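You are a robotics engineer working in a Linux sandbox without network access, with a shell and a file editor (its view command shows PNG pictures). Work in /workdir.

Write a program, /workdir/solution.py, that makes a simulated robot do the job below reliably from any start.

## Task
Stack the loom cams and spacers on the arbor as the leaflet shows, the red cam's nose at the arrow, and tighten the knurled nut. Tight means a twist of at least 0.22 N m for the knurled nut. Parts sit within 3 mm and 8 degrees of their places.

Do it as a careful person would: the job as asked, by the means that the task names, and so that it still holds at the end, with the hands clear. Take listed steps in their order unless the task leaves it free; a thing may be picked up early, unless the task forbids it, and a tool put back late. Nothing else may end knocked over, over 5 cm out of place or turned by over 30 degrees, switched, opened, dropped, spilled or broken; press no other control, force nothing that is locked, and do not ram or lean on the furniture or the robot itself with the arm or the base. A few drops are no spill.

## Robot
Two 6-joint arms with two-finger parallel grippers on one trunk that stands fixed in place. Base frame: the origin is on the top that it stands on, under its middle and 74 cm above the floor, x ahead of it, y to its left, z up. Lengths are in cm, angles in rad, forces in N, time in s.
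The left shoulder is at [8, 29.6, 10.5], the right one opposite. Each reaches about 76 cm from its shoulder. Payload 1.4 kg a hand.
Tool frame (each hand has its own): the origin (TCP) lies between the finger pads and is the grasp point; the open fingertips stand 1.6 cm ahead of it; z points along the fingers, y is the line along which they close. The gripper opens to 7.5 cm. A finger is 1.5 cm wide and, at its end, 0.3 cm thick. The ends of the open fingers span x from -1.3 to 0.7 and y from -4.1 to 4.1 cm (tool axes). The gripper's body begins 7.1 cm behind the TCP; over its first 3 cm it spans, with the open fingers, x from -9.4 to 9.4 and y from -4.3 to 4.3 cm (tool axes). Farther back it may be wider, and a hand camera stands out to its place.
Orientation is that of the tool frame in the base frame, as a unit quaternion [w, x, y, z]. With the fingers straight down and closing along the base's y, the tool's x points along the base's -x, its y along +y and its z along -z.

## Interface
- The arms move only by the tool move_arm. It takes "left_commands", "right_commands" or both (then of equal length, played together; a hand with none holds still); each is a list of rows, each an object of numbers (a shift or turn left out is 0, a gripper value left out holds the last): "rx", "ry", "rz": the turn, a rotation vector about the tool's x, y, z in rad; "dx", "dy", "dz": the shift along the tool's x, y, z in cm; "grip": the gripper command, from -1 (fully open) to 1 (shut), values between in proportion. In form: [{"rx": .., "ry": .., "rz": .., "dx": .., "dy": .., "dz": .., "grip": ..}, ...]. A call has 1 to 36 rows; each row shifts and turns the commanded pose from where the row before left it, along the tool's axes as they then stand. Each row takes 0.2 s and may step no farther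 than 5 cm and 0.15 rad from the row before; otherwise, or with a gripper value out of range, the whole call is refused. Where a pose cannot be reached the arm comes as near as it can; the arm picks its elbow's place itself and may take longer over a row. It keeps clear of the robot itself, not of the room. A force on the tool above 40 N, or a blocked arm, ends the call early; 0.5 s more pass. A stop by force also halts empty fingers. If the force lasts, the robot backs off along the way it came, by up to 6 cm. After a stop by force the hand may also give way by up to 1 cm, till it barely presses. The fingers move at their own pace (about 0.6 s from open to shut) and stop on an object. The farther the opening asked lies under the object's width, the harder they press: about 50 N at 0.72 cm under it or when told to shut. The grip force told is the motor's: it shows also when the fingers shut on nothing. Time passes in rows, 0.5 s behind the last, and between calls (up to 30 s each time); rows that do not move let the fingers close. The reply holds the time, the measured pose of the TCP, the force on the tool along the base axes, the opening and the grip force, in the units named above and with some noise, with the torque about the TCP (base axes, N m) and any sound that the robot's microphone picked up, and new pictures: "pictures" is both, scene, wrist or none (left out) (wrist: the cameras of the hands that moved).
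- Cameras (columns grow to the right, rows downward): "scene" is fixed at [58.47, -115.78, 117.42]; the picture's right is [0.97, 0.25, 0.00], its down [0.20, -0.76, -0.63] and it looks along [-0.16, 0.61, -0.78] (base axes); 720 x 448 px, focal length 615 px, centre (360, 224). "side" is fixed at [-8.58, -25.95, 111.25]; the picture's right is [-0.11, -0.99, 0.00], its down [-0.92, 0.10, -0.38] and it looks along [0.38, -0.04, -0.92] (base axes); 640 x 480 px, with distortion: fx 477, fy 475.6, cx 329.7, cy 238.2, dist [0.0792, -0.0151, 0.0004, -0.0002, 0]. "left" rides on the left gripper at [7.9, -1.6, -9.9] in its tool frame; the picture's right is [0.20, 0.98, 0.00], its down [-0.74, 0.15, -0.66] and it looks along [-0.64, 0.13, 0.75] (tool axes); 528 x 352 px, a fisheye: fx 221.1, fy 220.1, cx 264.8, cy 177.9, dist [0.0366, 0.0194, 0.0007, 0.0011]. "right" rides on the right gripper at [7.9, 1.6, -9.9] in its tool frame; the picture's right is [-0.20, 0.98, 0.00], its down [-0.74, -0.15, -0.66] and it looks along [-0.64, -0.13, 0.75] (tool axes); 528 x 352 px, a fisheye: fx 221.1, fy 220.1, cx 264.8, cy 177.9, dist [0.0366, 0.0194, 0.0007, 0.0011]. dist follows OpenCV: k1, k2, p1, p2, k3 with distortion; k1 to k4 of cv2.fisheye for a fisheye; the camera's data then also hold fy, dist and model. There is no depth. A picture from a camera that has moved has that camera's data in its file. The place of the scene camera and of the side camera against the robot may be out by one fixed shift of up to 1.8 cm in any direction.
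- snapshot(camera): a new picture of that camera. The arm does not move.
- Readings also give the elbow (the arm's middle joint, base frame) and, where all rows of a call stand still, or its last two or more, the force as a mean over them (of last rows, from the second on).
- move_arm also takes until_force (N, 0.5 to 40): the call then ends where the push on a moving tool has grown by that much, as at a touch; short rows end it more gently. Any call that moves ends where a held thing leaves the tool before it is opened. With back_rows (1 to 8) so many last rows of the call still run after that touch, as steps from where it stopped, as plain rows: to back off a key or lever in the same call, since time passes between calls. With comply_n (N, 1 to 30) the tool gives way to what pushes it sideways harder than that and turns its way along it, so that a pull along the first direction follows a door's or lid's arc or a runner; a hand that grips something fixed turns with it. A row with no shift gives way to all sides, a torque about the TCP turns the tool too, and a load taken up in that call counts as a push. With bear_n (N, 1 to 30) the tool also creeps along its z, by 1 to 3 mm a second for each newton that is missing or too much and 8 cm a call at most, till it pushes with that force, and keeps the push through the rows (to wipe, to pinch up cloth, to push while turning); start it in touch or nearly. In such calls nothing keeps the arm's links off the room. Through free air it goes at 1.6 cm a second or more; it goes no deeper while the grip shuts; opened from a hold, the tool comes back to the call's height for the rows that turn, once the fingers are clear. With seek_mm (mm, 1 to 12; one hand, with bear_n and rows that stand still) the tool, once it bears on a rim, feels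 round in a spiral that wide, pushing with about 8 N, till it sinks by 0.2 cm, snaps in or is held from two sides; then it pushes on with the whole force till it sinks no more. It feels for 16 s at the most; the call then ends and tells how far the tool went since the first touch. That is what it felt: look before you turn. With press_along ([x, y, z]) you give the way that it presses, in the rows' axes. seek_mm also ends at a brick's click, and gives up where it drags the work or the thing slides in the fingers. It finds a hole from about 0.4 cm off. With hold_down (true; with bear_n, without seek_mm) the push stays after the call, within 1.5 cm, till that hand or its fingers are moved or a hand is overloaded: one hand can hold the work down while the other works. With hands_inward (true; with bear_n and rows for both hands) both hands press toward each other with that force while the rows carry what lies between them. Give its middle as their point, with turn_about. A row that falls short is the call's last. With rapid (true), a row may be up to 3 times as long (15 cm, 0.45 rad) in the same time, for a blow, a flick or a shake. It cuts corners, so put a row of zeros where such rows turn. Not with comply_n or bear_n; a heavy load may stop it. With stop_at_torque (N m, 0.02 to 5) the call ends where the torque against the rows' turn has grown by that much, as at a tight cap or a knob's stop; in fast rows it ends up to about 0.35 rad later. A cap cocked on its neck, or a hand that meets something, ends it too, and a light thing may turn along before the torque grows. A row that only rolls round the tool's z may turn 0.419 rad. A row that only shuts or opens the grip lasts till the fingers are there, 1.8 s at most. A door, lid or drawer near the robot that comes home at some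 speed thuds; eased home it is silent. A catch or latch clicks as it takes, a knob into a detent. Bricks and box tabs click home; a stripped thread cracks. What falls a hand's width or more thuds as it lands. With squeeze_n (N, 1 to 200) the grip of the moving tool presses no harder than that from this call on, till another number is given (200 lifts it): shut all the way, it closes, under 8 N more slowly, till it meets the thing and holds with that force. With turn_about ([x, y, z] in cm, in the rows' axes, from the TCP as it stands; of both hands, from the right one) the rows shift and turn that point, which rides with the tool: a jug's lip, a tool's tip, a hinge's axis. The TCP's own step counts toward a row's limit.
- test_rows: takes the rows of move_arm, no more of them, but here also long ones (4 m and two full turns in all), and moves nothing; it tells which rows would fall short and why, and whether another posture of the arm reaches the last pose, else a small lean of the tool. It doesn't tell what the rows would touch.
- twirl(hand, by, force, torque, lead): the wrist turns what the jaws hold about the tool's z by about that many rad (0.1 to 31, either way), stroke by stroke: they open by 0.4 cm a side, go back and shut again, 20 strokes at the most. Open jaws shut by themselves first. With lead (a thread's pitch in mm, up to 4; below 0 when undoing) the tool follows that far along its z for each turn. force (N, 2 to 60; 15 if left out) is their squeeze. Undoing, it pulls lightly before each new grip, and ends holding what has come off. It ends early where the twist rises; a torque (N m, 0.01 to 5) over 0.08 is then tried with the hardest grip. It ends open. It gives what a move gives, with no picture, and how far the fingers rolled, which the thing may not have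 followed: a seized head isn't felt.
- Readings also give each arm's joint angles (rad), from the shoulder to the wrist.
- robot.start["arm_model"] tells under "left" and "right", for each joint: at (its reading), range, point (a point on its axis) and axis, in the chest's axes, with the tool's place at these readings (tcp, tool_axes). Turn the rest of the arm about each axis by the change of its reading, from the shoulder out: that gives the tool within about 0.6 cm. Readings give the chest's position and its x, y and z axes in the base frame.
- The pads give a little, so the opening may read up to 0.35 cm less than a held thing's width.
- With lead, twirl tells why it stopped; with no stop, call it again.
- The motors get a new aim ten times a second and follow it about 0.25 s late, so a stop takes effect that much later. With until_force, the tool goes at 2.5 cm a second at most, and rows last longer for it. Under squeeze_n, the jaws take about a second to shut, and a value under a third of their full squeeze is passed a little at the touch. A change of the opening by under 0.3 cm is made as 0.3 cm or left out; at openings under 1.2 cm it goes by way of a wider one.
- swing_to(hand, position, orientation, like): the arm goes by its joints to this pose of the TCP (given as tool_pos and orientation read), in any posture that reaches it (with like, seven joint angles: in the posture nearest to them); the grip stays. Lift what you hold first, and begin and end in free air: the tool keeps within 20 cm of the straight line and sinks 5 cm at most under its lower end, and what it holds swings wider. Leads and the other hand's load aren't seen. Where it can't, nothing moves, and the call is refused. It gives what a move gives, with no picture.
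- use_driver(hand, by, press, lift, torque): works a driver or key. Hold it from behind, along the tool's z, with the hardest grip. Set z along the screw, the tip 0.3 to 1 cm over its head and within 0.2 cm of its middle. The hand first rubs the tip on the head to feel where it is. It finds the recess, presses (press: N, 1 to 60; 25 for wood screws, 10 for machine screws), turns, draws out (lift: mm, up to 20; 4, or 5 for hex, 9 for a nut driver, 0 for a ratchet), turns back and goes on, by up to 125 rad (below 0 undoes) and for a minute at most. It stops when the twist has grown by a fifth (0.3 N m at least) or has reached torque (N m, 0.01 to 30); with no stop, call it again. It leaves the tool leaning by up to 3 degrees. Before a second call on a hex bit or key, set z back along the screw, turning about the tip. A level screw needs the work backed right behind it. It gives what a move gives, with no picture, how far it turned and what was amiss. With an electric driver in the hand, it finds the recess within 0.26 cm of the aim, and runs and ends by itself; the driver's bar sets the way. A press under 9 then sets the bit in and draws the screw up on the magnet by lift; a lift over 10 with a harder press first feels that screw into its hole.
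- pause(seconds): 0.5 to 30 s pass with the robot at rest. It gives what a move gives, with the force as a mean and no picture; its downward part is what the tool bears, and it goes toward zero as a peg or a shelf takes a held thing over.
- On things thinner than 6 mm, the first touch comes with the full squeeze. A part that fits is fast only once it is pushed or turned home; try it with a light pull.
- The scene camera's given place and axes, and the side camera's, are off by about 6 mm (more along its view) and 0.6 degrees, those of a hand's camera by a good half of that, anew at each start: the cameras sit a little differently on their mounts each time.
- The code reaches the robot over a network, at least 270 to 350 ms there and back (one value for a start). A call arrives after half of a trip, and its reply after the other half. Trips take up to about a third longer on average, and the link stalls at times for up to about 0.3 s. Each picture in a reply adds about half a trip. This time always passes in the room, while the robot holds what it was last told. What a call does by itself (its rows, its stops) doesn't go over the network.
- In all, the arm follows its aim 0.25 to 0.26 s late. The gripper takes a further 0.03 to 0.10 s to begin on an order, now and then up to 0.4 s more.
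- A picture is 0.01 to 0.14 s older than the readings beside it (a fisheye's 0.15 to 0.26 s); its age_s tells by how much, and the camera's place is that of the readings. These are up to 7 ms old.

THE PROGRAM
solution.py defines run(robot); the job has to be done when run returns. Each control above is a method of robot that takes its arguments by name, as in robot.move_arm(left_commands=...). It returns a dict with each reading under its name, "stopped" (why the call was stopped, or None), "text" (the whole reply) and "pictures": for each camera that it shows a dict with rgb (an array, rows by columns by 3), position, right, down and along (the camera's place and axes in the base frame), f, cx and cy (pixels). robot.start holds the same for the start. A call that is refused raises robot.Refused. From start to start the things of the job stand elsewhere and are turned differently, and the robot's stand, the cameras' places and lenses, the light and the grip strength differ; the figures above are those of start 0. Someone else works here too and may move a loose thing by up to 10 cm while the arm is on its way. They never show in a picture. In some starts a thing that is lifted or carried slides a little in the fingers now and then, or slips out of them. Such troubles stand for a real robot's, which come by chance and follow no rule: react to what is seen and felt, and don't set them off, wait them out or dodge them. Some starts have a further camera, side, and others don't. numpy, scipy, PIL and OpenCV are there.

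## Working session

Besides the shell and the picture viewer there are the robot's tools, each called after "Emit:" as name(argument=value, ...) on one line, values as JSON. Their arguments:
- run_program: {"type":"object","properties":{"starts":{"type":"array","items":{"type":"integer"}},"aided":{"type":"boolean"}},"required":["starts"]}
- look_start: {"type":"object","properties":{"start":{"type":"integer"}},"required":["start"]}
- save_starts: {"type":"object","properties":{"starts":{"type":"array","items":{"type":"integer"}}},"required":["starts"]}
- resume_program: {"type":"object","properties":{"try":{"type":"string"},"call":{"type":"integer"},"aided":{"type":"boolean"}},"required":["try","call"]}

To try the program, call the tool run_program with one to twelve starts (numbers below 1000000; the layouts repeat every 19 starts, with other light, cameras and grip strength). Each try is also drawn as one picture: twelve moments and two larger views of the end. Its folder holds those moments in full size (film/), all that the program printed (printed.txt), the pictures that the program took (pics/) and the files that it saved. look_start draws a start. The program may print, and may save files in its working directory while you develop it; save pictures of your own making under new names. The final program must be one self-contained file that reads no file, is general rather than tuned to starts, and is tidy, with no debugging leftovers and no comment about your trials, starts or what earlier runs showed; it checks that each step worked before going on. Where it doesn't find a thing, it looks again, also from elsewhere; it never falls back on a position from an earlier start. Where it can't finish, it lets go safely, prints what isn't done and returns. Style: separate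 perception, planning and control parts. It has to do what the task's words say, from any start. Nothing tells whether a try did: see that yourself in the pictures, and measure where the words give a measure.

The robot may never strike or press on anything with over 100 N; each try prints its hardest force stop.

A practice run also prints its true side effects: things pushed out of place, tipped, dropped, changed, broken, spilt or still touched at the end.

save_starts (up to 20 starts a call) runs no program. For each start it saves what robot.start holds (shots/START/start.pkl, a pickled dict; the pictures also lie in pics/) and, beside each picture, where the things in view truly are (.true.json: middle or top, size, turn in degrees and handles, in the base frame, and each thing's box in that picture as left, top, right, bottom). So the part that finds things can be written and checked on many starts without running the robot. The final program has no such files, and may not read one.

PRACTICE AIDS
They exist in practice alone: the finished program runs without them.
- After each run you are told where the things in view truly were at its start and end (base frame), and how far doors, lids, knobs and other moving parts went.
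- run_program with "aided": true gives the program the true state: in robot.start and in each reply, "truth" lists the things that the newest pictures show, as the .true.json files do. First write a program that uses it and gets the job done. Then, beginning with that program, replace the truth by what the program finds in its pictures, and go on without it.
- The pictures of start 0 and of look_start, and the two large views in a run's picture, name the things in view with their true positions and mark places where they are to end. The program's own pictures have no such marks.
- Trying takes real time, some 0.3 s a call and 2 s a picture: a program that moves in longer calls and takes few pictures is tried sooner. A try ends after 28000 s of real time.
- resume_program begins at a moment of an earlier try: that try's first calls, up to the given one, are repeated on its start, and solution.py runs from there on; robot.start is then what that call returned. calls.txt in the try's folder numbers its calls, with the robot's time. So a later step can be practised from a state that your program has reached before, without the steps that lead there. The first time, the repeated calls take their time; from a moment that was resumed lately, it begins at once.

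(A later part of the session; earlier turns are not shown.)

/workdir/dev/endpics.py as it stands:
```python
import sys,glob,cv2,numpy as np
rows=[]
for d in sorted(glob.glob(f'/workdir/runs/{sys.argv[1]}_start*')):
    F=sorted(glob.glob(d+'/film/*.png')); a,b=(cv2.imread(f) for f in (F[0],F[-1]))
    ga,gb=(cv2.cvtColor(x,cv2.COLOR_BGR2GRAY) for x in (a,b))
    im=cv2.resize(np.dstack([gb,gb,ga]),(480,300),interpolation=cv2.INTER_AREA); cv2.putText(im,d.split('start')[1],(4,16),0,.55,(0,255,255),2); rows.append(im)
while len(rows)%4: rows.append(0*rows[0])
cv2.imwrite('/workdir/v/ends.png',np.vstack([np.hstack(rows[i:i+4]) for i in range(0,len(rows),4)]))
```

View /workdir/v/ends.png

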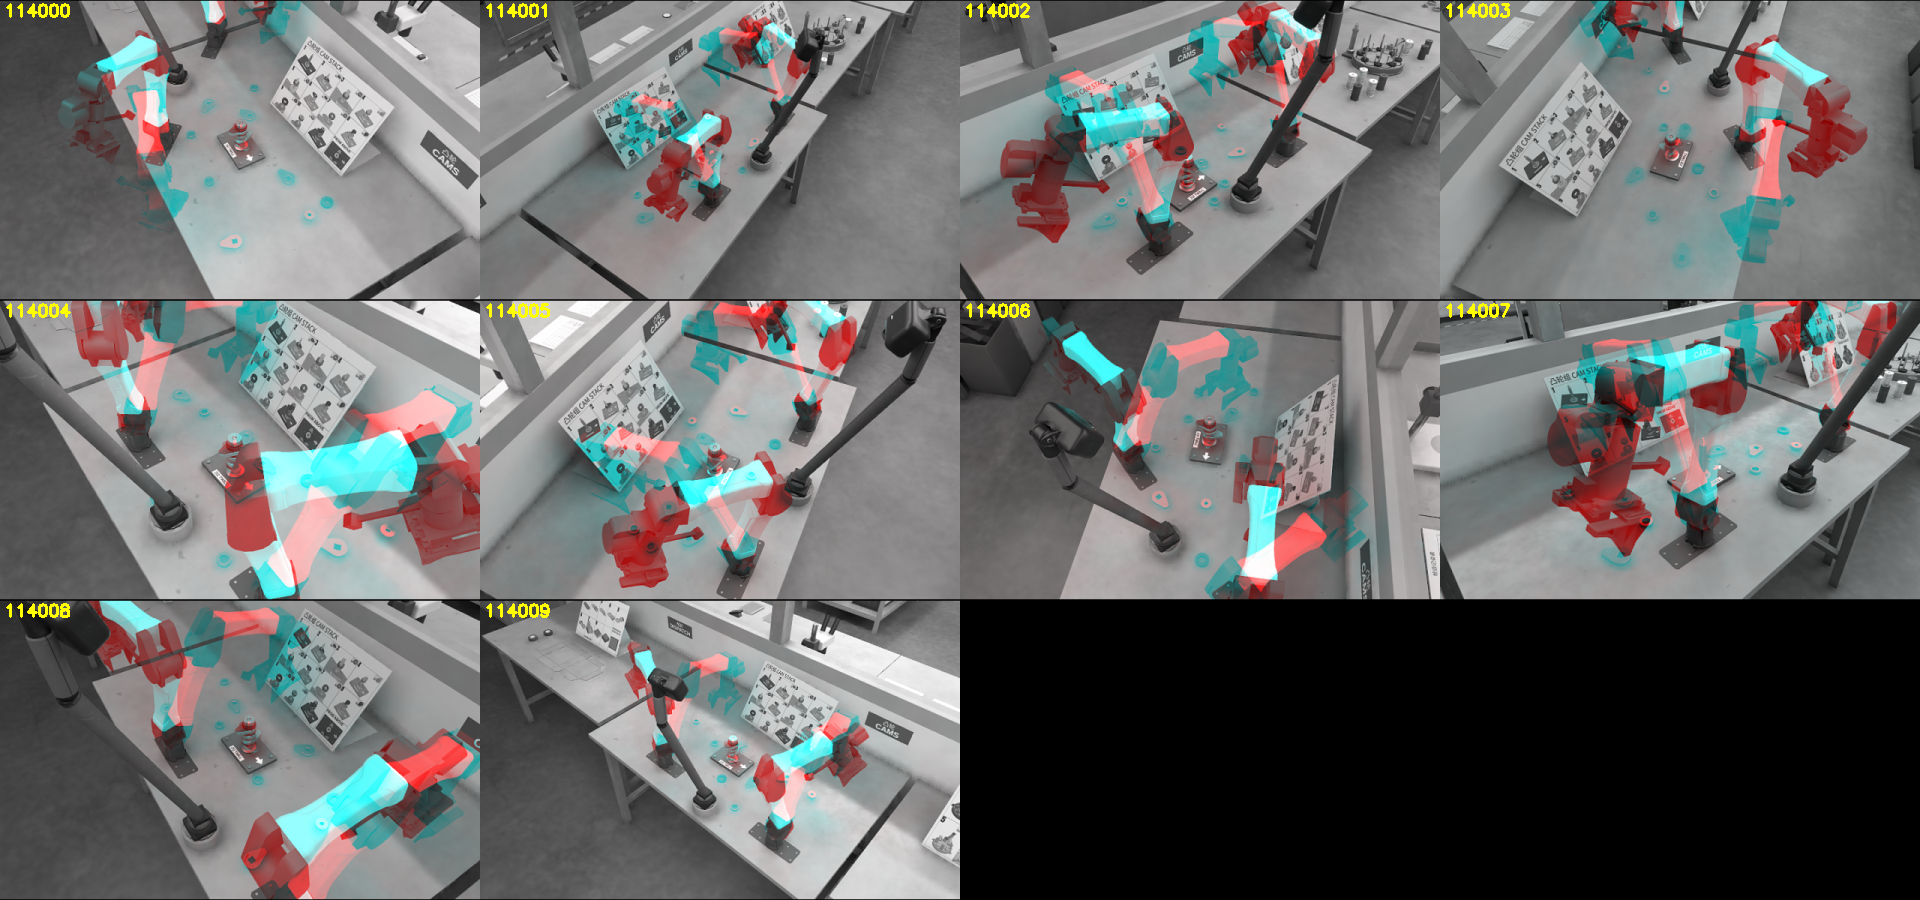

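Emit:
run_program(starts=[114010,114011,114012,114013,114014,114015,114016,114017,114018])

```text
start 114010: the program ran to its end; ended at 1158 s after 538 calls; force stops 0; side effects: none; picture: runs/048_start114010/film.png
truly, at the start (base frame, cm): loom cam middle [32.7, 15.2, 0.6], turned 93.0 degrees; cam spacer middle [17.7, 27.0, 0.6], turned 136.0 degrees; loom cam middle [13.2, -9.7, 0.6], turned 90.0 degrees; cam spacer middle [40.5, 32.0, 0.6], turned -131.0 degrees; loom cam middle [19.5, 47.8, 0.6], turned -79.0 degrees; cam spacer middle [24.7, -2.1, 0.6], turned -129.0 degrees; loom cam middle [35.1, 1.6, 0.6], turned 67.0 degrees; thrust collar middle [28.9, -28.6, 0.5], turned -55.0 degrees; knurled nut middle [27.5, -16.9, 0.9], turned 69.0 degrees; cam leaflet middle [55.4, 18.5, 13.3], turned -89.0 degrees
truly, at the end (base frame, cm): loom cam middle [21.8, 7.8, 3.6], turned -91.0 degrees; cam spacer middle [21.8, 9.0, 7.2], turned 113.0 degrees; loom cam middle [23.0, 9.0, 6.0], turned 0.0 degrees; cam spacer middle [21.7, 9.0, 9.6], turned 138.0 degrees; loom cam middle [21.8, 10.2, 8.4], turned 90.0 degrees; cam spacer middle [21.9, 9.0, 4.8], turned 40.0 degrees; loom cam middle [20.6, 9.0, 10.8], turned 180.0 degrees; thrust collar middle [21.7, 9.0, 11.9], turned -137.0 degrees; knurled nut middle [21.8, 9.0, 13.3], turned -4.0 degrees
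Done: all parts are seated on the arbor, and the nut took 0.40 N m.

start 114011: the program ran to its end; ended at 1183 s after 568 calls; force stops 0; side effects: none; picture: runs/048_start114011/film.png
truly, at the start (base frame, cm): loom cam middle [35.6, 21.6, 0.6], turned -136.0 degrees; cam spacer middle [13.1, 14.6, 0.6], turned -35.0 degrees; loom cam middle [27.2, -19.7, 0.6], turned -117.0 degrees; cam spacer middle [45.3, 38.8, 0.6], turned 145.0 degrees; loom cam middle [25.5, 28.0, 0.6], turned -40.0 degrees; cam spacer middle [15.1, -6.3, 0.6], turned -141.0 degrees; loom cam middle [25.5, -7.7, 0.6], turned 28.0 degrees; thrust collar middle [32.9, -31.5, 0.5], turned -130.0 degrees; knurled nut middle [38.9, -20.1, 0.9], turned -5.0 degrees; cam leaflet middle [57.3, 2.4, 13.3], turned -80.0 degrees
truly, at the end (base frame, cm): loom cam middle [26.8, 7.8, 3.6], turned -91.0 degrees; cam spacer middle [26.8, 9.0, 4.8], turned 146.0 degrees; loom cam middle [28.0, 9.0, 6.0], turned 1.0 degrees; cam spacer middle [26.8, 9.1, 9.6], turned 86.0 degrees; loom cam middle [26.8, 10.2, 8.4], turned 90.0 degrees; cam spacer middle [26.9, 9.0, 7.2], turned -20.0 degrees; loom cam middle [25.6, 9.0, 10.8], turned 180.0 degrees; thrust collar middle [26.8, 9.1, 11.9], turned 72.0 degrees; knurled nut middle [26.8, 9.0, 13.3], turned 142.0 degrees
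Step 8: the right arm stopped short: stopped in row 5 (right hand): the held thing left the tool; the commanded pose is now the measured one.
Done: all parts are seated on the arbor, and the nut took 0.51 N m.

start 114012: the program ran to its end; ended at 1147 s after 553 calls; force stops 0; side effects: none; picture: runs/048_start114012/film.png
truly, at the start (base frame, cm): loom cam middle [22.3, 31.0, 0.6], turned 84.0 degrees; cam spacer middle [35.6, 39.9, 0.6], turned -139.0 degrees; loom cam middle [25.2, -8.0, 0.6], turned 63.0 degrees; cam spacer middle [40.9, 47.0, 0.6], turned -176.0 degrees; loom cam middle [22.2, 50.9, 0.6], turned 19.0 degrees; cam spacer middle [19.4, 3.2, 0.6], turned -115.0 degrees; loom cam middle [42.2, -0.2, 0.6], turned 149.0 degrees; thrust collar middle [36.9, 25.8, 0.5], turned -1.0 degrees; knurled nut middle [37.9, -13.4, 0.9], turned 151.0 degrees; cam leaflet middle [59.7, 18.6, 13.3], turned -95.0 degrees
truly, at the end (base frame, cm): loom cam middle [26.8, 17.8, 3.6], turned -90.0 degrees; cam spacer middle [26.7, 19.0, 7.2], turned -109.0 degrees; loom cam middle [28.0, 19.0, 6.0], turned 0.0 degrees; cam spacer middle [26.8, 18.9, 9.6], turned 84.0 degrees; loom cam middle [26.8, 20.2, 8.4], turned 91.0 degrees; loom cam middle [25.6, 19.0, 10.8], turned 180.0 degrees; thrust collar middle [26.7, 19.0, 11.9], turned 29.0 degrees; knurled nut middle [26.8, 19.0, 13.3], turned 30.0 degrees
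Step 9: the knurled nut catches on the arbor.
Done: all parts are seated on the arbor, and the nut took 0.40 N m.

start 114013: the program ran to its end; ended at 1185 s after 548 calls; force stops 0; side effects: none; picture: runs/048_start114013/film.png
truly, at the start (base frame, cm): loom cam middle [47.8, 27.1, 0.6], turned -5.0 degrees; cam spacer middle [29.9, 32.4, 0.6], turned 68.0 degrees; loom cam middle [18.1, 1.5, 0.6], turned 168.0 degrees; cam spacer middle [56.1, 36.5, 0.6], turned 153.0 degrees; loom cam middle [33.2, 50.7, 0.6], turned 125.0 degrees; cam spacer middle [17.0, 32.4, 0.6], turned 152.0 degrees; loom cam middle [40.2, 15.0, 0.6], turned 24.0 degrees; thrust collar middle [-0.5, 13.8, 0.5], turned -28.0 degrees; knurled nut middle [18.8, -12.8, 0.9], turned -132.0 degrees; cam leaflet middle [54.5, 3.4, 13.3], turned -131.0 degrees
truly, at the end (base frame, cm): loom cam middle [31.6, 21.9, 3.6], turned -133.0 degrees; cam spacer middle [32.4, 22.8, 4.8], turned 55.0 degrees; loom cam middle [33.2, 21.9, 6.0], turned -45.0 degrees; cam spacer middle [32.4, 22.8, 9.6], turned 138.0 degrees; loom cam middle [33.2, 23.6, 8.4], turned 45.0 degrees; cam spacer middle [32.4, 22.7, 7.2], turned -153.0 degrees; loom cam middle [31.5, 23.6, 10.8], turned 135.0 degrees; thrust collar middle [32.4, 22.8, 11.9], turned -65.0 degrees; knurled nut middle [32.4, 22.8, 13.3], turned -173.0 degrees; cam leaflet middle [54.5, 3.4, 13.3], turned -131.0 degrees
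Step 8: the left arm stopped short: stopped in row 27 (left hand): the held thing left the tool; the commanded pose is now the measured one.
Done: all parts are seated on the arbor, and the nut took 0.48 N m.

start 114014: the program ran to its end; ended at 1179 s after 568 calls; force stops 0; side effects: none; picture: runs/048_start114014/film.png
truly, at the start (base frame, cm): loom cam middle [29.8, 20.1, 0.6], turned -142.0 degrees; cam spacer middle [25.5, 34.8, 0.6], turned 145.0 degrees; loom cam middle [24.1, -19.4, 0.6], turned -110.0 degrees; cam spacer middle [44.5, 36.1, 0.6], turned -45.0 degrees; loom cam middle [34.4, 46.3, 0.6], turned 25.0 degrees; cam spacer middle [13.0, 5.5, 0.6], turned 62.0 degrees; loom cam middle [34.0, -13.2, 0.6], turned -29.0 degrees; thrust collar middle [44.8, 4.8, 0.5], turned 11.0 degrees; knurled nut middle [39.5, -23.2, 0.9], turned 64.0 degrees; cam leaflet middle [58.9, 10.2, 13.3], turned -90.0 degrees
truly, at the end (base frame, cm): loom cam middle [26.8, 7.8, 3.6], turned -90.0 degrees; cam spacer middle [26.8, 8.9, 7.2], turned 135.0 degrees; loom cam middle [28.0, 9.0, 6.0], turned 0.0 degrees; cam spacer middle [26.8, 8.9, 9.6], turned -86.0 degrees; loom cam middle [26.8, 10.2, 8.4], turned 89.0 degrees; cam spacer middle [26.7, 9.0, 4.8], turned -177.0 degrees; loom cam middle [25.6, 9.0, 10.8], turned 179.0 degrees; thrust collar middle [26.8, 9.0, 11.9], turned -10.0 degrees; knurled nut middle [26.8, 9.0, 13.3], turned -23.0 degrees
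Step 8: the left arm stopped short: stopped in row 9 (left hand): the held thing left the tool; the commanded pose is now the measured one.
Done: all parts are seated on the arbor, and the nut took 0.41 N m.

start 114015: the program ran to its end; ended at 1226 s after 565 calls; force stops 0; side effects: none; picture: runs/048_start114015/film.png
truly, at the start (base frame, cm): loom cam middle [37.2, 20.5, 0.6], turned -113.0 degrees; cam spacer middle [18.7, 11.8, 0.6], turned -71.0 degrees; loom cam middle [20.7, -14.0, 0.6], turned -15.0 degrees; cam spacer middle [42.0, 29.6, 0.6], turned -169.0 degrees; loom cam middle [25.2, 31.1, 0.6], turned -73.0 degrees; cam spacer middle [11.7, 2.6, 0.6], turned -112.0 degrees; loom cam middle [42.0, -3.5, 0.6], turned -130.0 degrees; thrust collar middle [30.8, -28.1, 0.5], turned -40.0 degrees; knurled nut middle [36.0, -16.3, 0.9], turned -144.0 degrees; cam leaflet middle [59.1, 12.5, 13.3], turned -87.0 degrees
truly, at the end (base frame, cm): loom cam middle [26.8, 7.8, 3.6], turned -90.0 degrees; cam spacer middle [26.8, 9.1, 7.2], turned 170.0 degrees; loom cam middle [28.0, 9.0, 6.0], turned 0.0 degrees; cam spacer middle [26.7, 9.0, 9.6], turned 147.0 degrees; loom cam middle [26.8, 10.2, 8.4], turned 89.0 degrees; cam spacer middle [26.8, 8.9, 4.8], turned 96.0 degrees; loom cam middle [25.6, 9.0, 10.8], turned -180.0 degrees; thrust collar middle [26.7, 9.0, 11.9], turned 170.0 degrees; knurled nut middle [26.8, 9.0, 13.3], turned -75.0 degrees
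Step 2: the left arm stopped short: stopped in row 9 (left hand): the held thing left the tool; the commanded pose is now the measured one.
Step 8: the thrust collar does not come to rest over the arbor.
Done: all parts are seated on the arbor, and the nut took 0.35 N m.

start 114016: the program ran to its end; ended at 1193 s after 574 calls; force stops 0; side effects: none; picture: runs/048_start114016/film.png
truly, at the start (base frame, cm): loom cam middle [24.4, 21.3, 0.6], turned 44.0 degrees; cam spacer middle [27.6, 30.2, 0.6], turned -46.0 degrees; loom cam middle [21.6, -22.4, 0.6], turned -113.0 degrees; cam spacer middle [43.9, 41.9, 0.6], turned -150.0 degrees; loom cam middle [16.4, 40.4, 0.6], turned 126.0 degrees; cam spacer middle [22.8, -4.7, 0.6], turned -46.0 degrees; loom cam middle [34.6, -11.8, 0.6], turned 53.0 degrees; thrust collar middle [43.0, -22.4, 0.5], turned -92.0 degrees; knurled nut middle [41.3, -31.2, 0.9], turned 66.0 degrees; cam leaflet middle [55.8, 12.1, 13.3], turned -86.0 degrees
truly, at the end (base frame, cm): loom cam middle [26.8, 7.8, 3.6], turned -90.0 degrees; cam spacer middle [26.8, 9.0, 7.2], turned -88.0 degrees; loom cam middle [28.0, 9.0, 6.0], turned 0.0 degrees; cam spacer middle [26.8, 9.1, 9.6], turned -171.0 degrees; loom cam middle [26.8, 10.2, 8.4], turned 90.0 degrees; cam spacer middle [26.8, 9.0, 4.8], turned -57.0 degrees; loom cam middle [25.6, 9.0, 10.8], turned 179.0 degrees; thrust collar middle [26.8, 9.0, 11.9], turned 107.0 degrees; knurled nut middle [26.8, 9.0, 13.3], turned 162.0 degrees
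Done: all parts are seated on the arbor, and the nut took 0.48 N m.

start 114017: the program ran to its end; ended at 1203 s after 594 calls; force stops 0; side effects: none; picture: runs/048_start114017/film.png
truly, at the start (base frame, cm): loom cam middle [29.7, 20.6, 0.6], turned -135.0 degrees; cam spacer middle [11.4, 14.0, 0.6], turned -11.0 degrees; loom cam middle [14.8, -17.4, 0.6], turned -8.0 degrees; cam spacer middle [30.3, 38.2, 0.6], turned -44.0 degrees; loom cam middle [25.5, 49.6, 0.6], turned 154.0 degrees; cam spacer middle [23.0, -15.7, 0.6], turned 156.0 degrees; loom cam middle [30.8, -0.1, 0.6], turned -120.0 degrees; thrust collar middle [33.1, 8.4, 0.5], turned -170.0 degrees; knurled nut middle [44.4, -24.1, 0.9], turned -122.0 degrees; cam leaflet middle [53.8, 8.6, 13.3], turned -97.0 degrees
truly, at the end (base frame, cm): loom cam middle [21.8, 7.8, 3.6], turned -90.0 degrees; cam spacer middle [21.8, 9.0, 4.8], turned 178.0 degrees; loom cam middle [23.0, 9.0, 6.0], turned 0.0 degrees; cam spacer middle [21.8, 9.0, 9.6], turned 5.0 degrees; loom cam middle [21.8, 10.2, 8.4], turned 90.0 degrees; cam spacer middle [21.8, 8.9, 7.2], turned -64.0 degrees; loom cam middle [20.6, 9.0, 10.8], turned 180.0 degrees; thrust collar middle [21.8, 9.1, 11.9], turned -71.0 degrees; knurled nut middle [21.8, 9.0, 13.3], turned -169.0 degrees
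Step 3: the yellow cam catches on the arbor.
Done: all parts are seated on the arbor, and the nut took 0.36 N m.

start 114018: the program ran to its end; ended at 1277 s after 593 calls; force stops 0; side effects: none; picture: runs/048_start114018/film.png
truly, at the start (base frame, cm): loom cam middle [32.4, 16.7, 0.6], turned -75.0 degrees; cam spacer middle [25.1, 16.4, 0.6], turned 114.0 degrees; loom cam middle [6.0, -11.3, 0.6], turned 72.0 degrees; cam spacer middle [28.3, 39.3, 0.6], turned 72.0 degrees; loom cam middle [28.8, 27.2, 0.6], turned 78.0 degrees; cam spacer middle [28.7, -21.9, 0.6], turned -148.0 degrees; loom cam middle [36.6, -12.7, 0.6], turned 32.0 degrees; thrust collar middle [39.9, -3.9, 0.5], turned -35.0 degrees; knurled nut middle [36.9, -22.5, 0.9], turned -130.0 degrees; cam leaflet middle [57.7, -8.2, 13.3], turned -88.0 degrees
truly, at the end (base frame, cm): loom cam middle [26.8, 2.8, 3.6], turned -90.0 degrees; cam spacer middle [26.8, 4.0, 9.6], turned 122.0 degrees; loom cam middle [28.0, 4.0, 6.0], turned 0.0 degrees; cam spacer middle [26.9, 4.0, 7.2], turned -48.0 degrees; loom cam middle [26.8, 5.2, 8.4], turned 90.0 degrees; cam spacer middle [26.8, 4.0, 4.8], turned 23.0 degrees; loom cam middle [25.6, 4.0, 10.8], turned -180.0 degrees; thrust collar middle [26.8, 4.0, 11.9], turned -36.0 degrees; knurled nut middle [26.8, 4.0, 13.3], turned -7.0 degrees
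Step 1: the left arm stopped short: stopped in row 11 (left hand): the held thing left the tool; the commanded pose is now the measured one.
Step 2: the left arm stopped short: stopped in row 10 (left hand): the held thing left the tool; the commanded pose is now the measured one.
Done: all parts are seated on the arbor, and the nut took 0.41 N m.
```

```bash
cd /workdir && export OMP_NUM_THREADS=1 OPENBLAS_NUM_THREADS=1 && python dev/endpics.py 048; md5sum solution.py runs/048_start114018/solution.py runs/047_start114000/solution.py; grep -il "thud\|crack" runs/047_*/calls.txt runs/048_*/calls.txt; head -c 600 runs/048_start114015/calls.txt
```

```text
ed189f8924fcc38c336a1654be1801fb  solution.py
ed189f8924fcc38c336a1654be1801fb  runs/048_start114018/solution.py
ed189f8924fcc38c336a1654be1801fb  runs/047_start114000/solution.py
1 9.8 s move_arm
2 15.7 s move_arm
3 16.0 s snapshot
4 25.1 s move_arm
5 25.6 s snapshot
6 34.0 s move_arm
7 35.0 s move_arm
8 35.4 s snapshot
9 39.3 s move_arm
10 39.6 s snapshot
11 48.0 s move_arm
12 56.2 s move_arm
13 62.2 s move_arm
14 62.6 s snapshot
15 71.3 s move_arm
16 79.4 s move_arm
17 80.7 s move_arm
18 81.0 s snapshot
19 84.3 s move_arm
20 84.7 s snapshot
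21 93.1 s move_arm
22 101.2 s move_arm
23 103.2 s move_arm
24 103.6 s snapshot
25 112.0 s move_arm
26 117.7 s move_arm
27 118.0 s snapshot
28 118.5 s snapshot
29 130.2 s move_arm
30 133.6 s move_arm
31 134.1 s snapshot
32 136.1 s 
```

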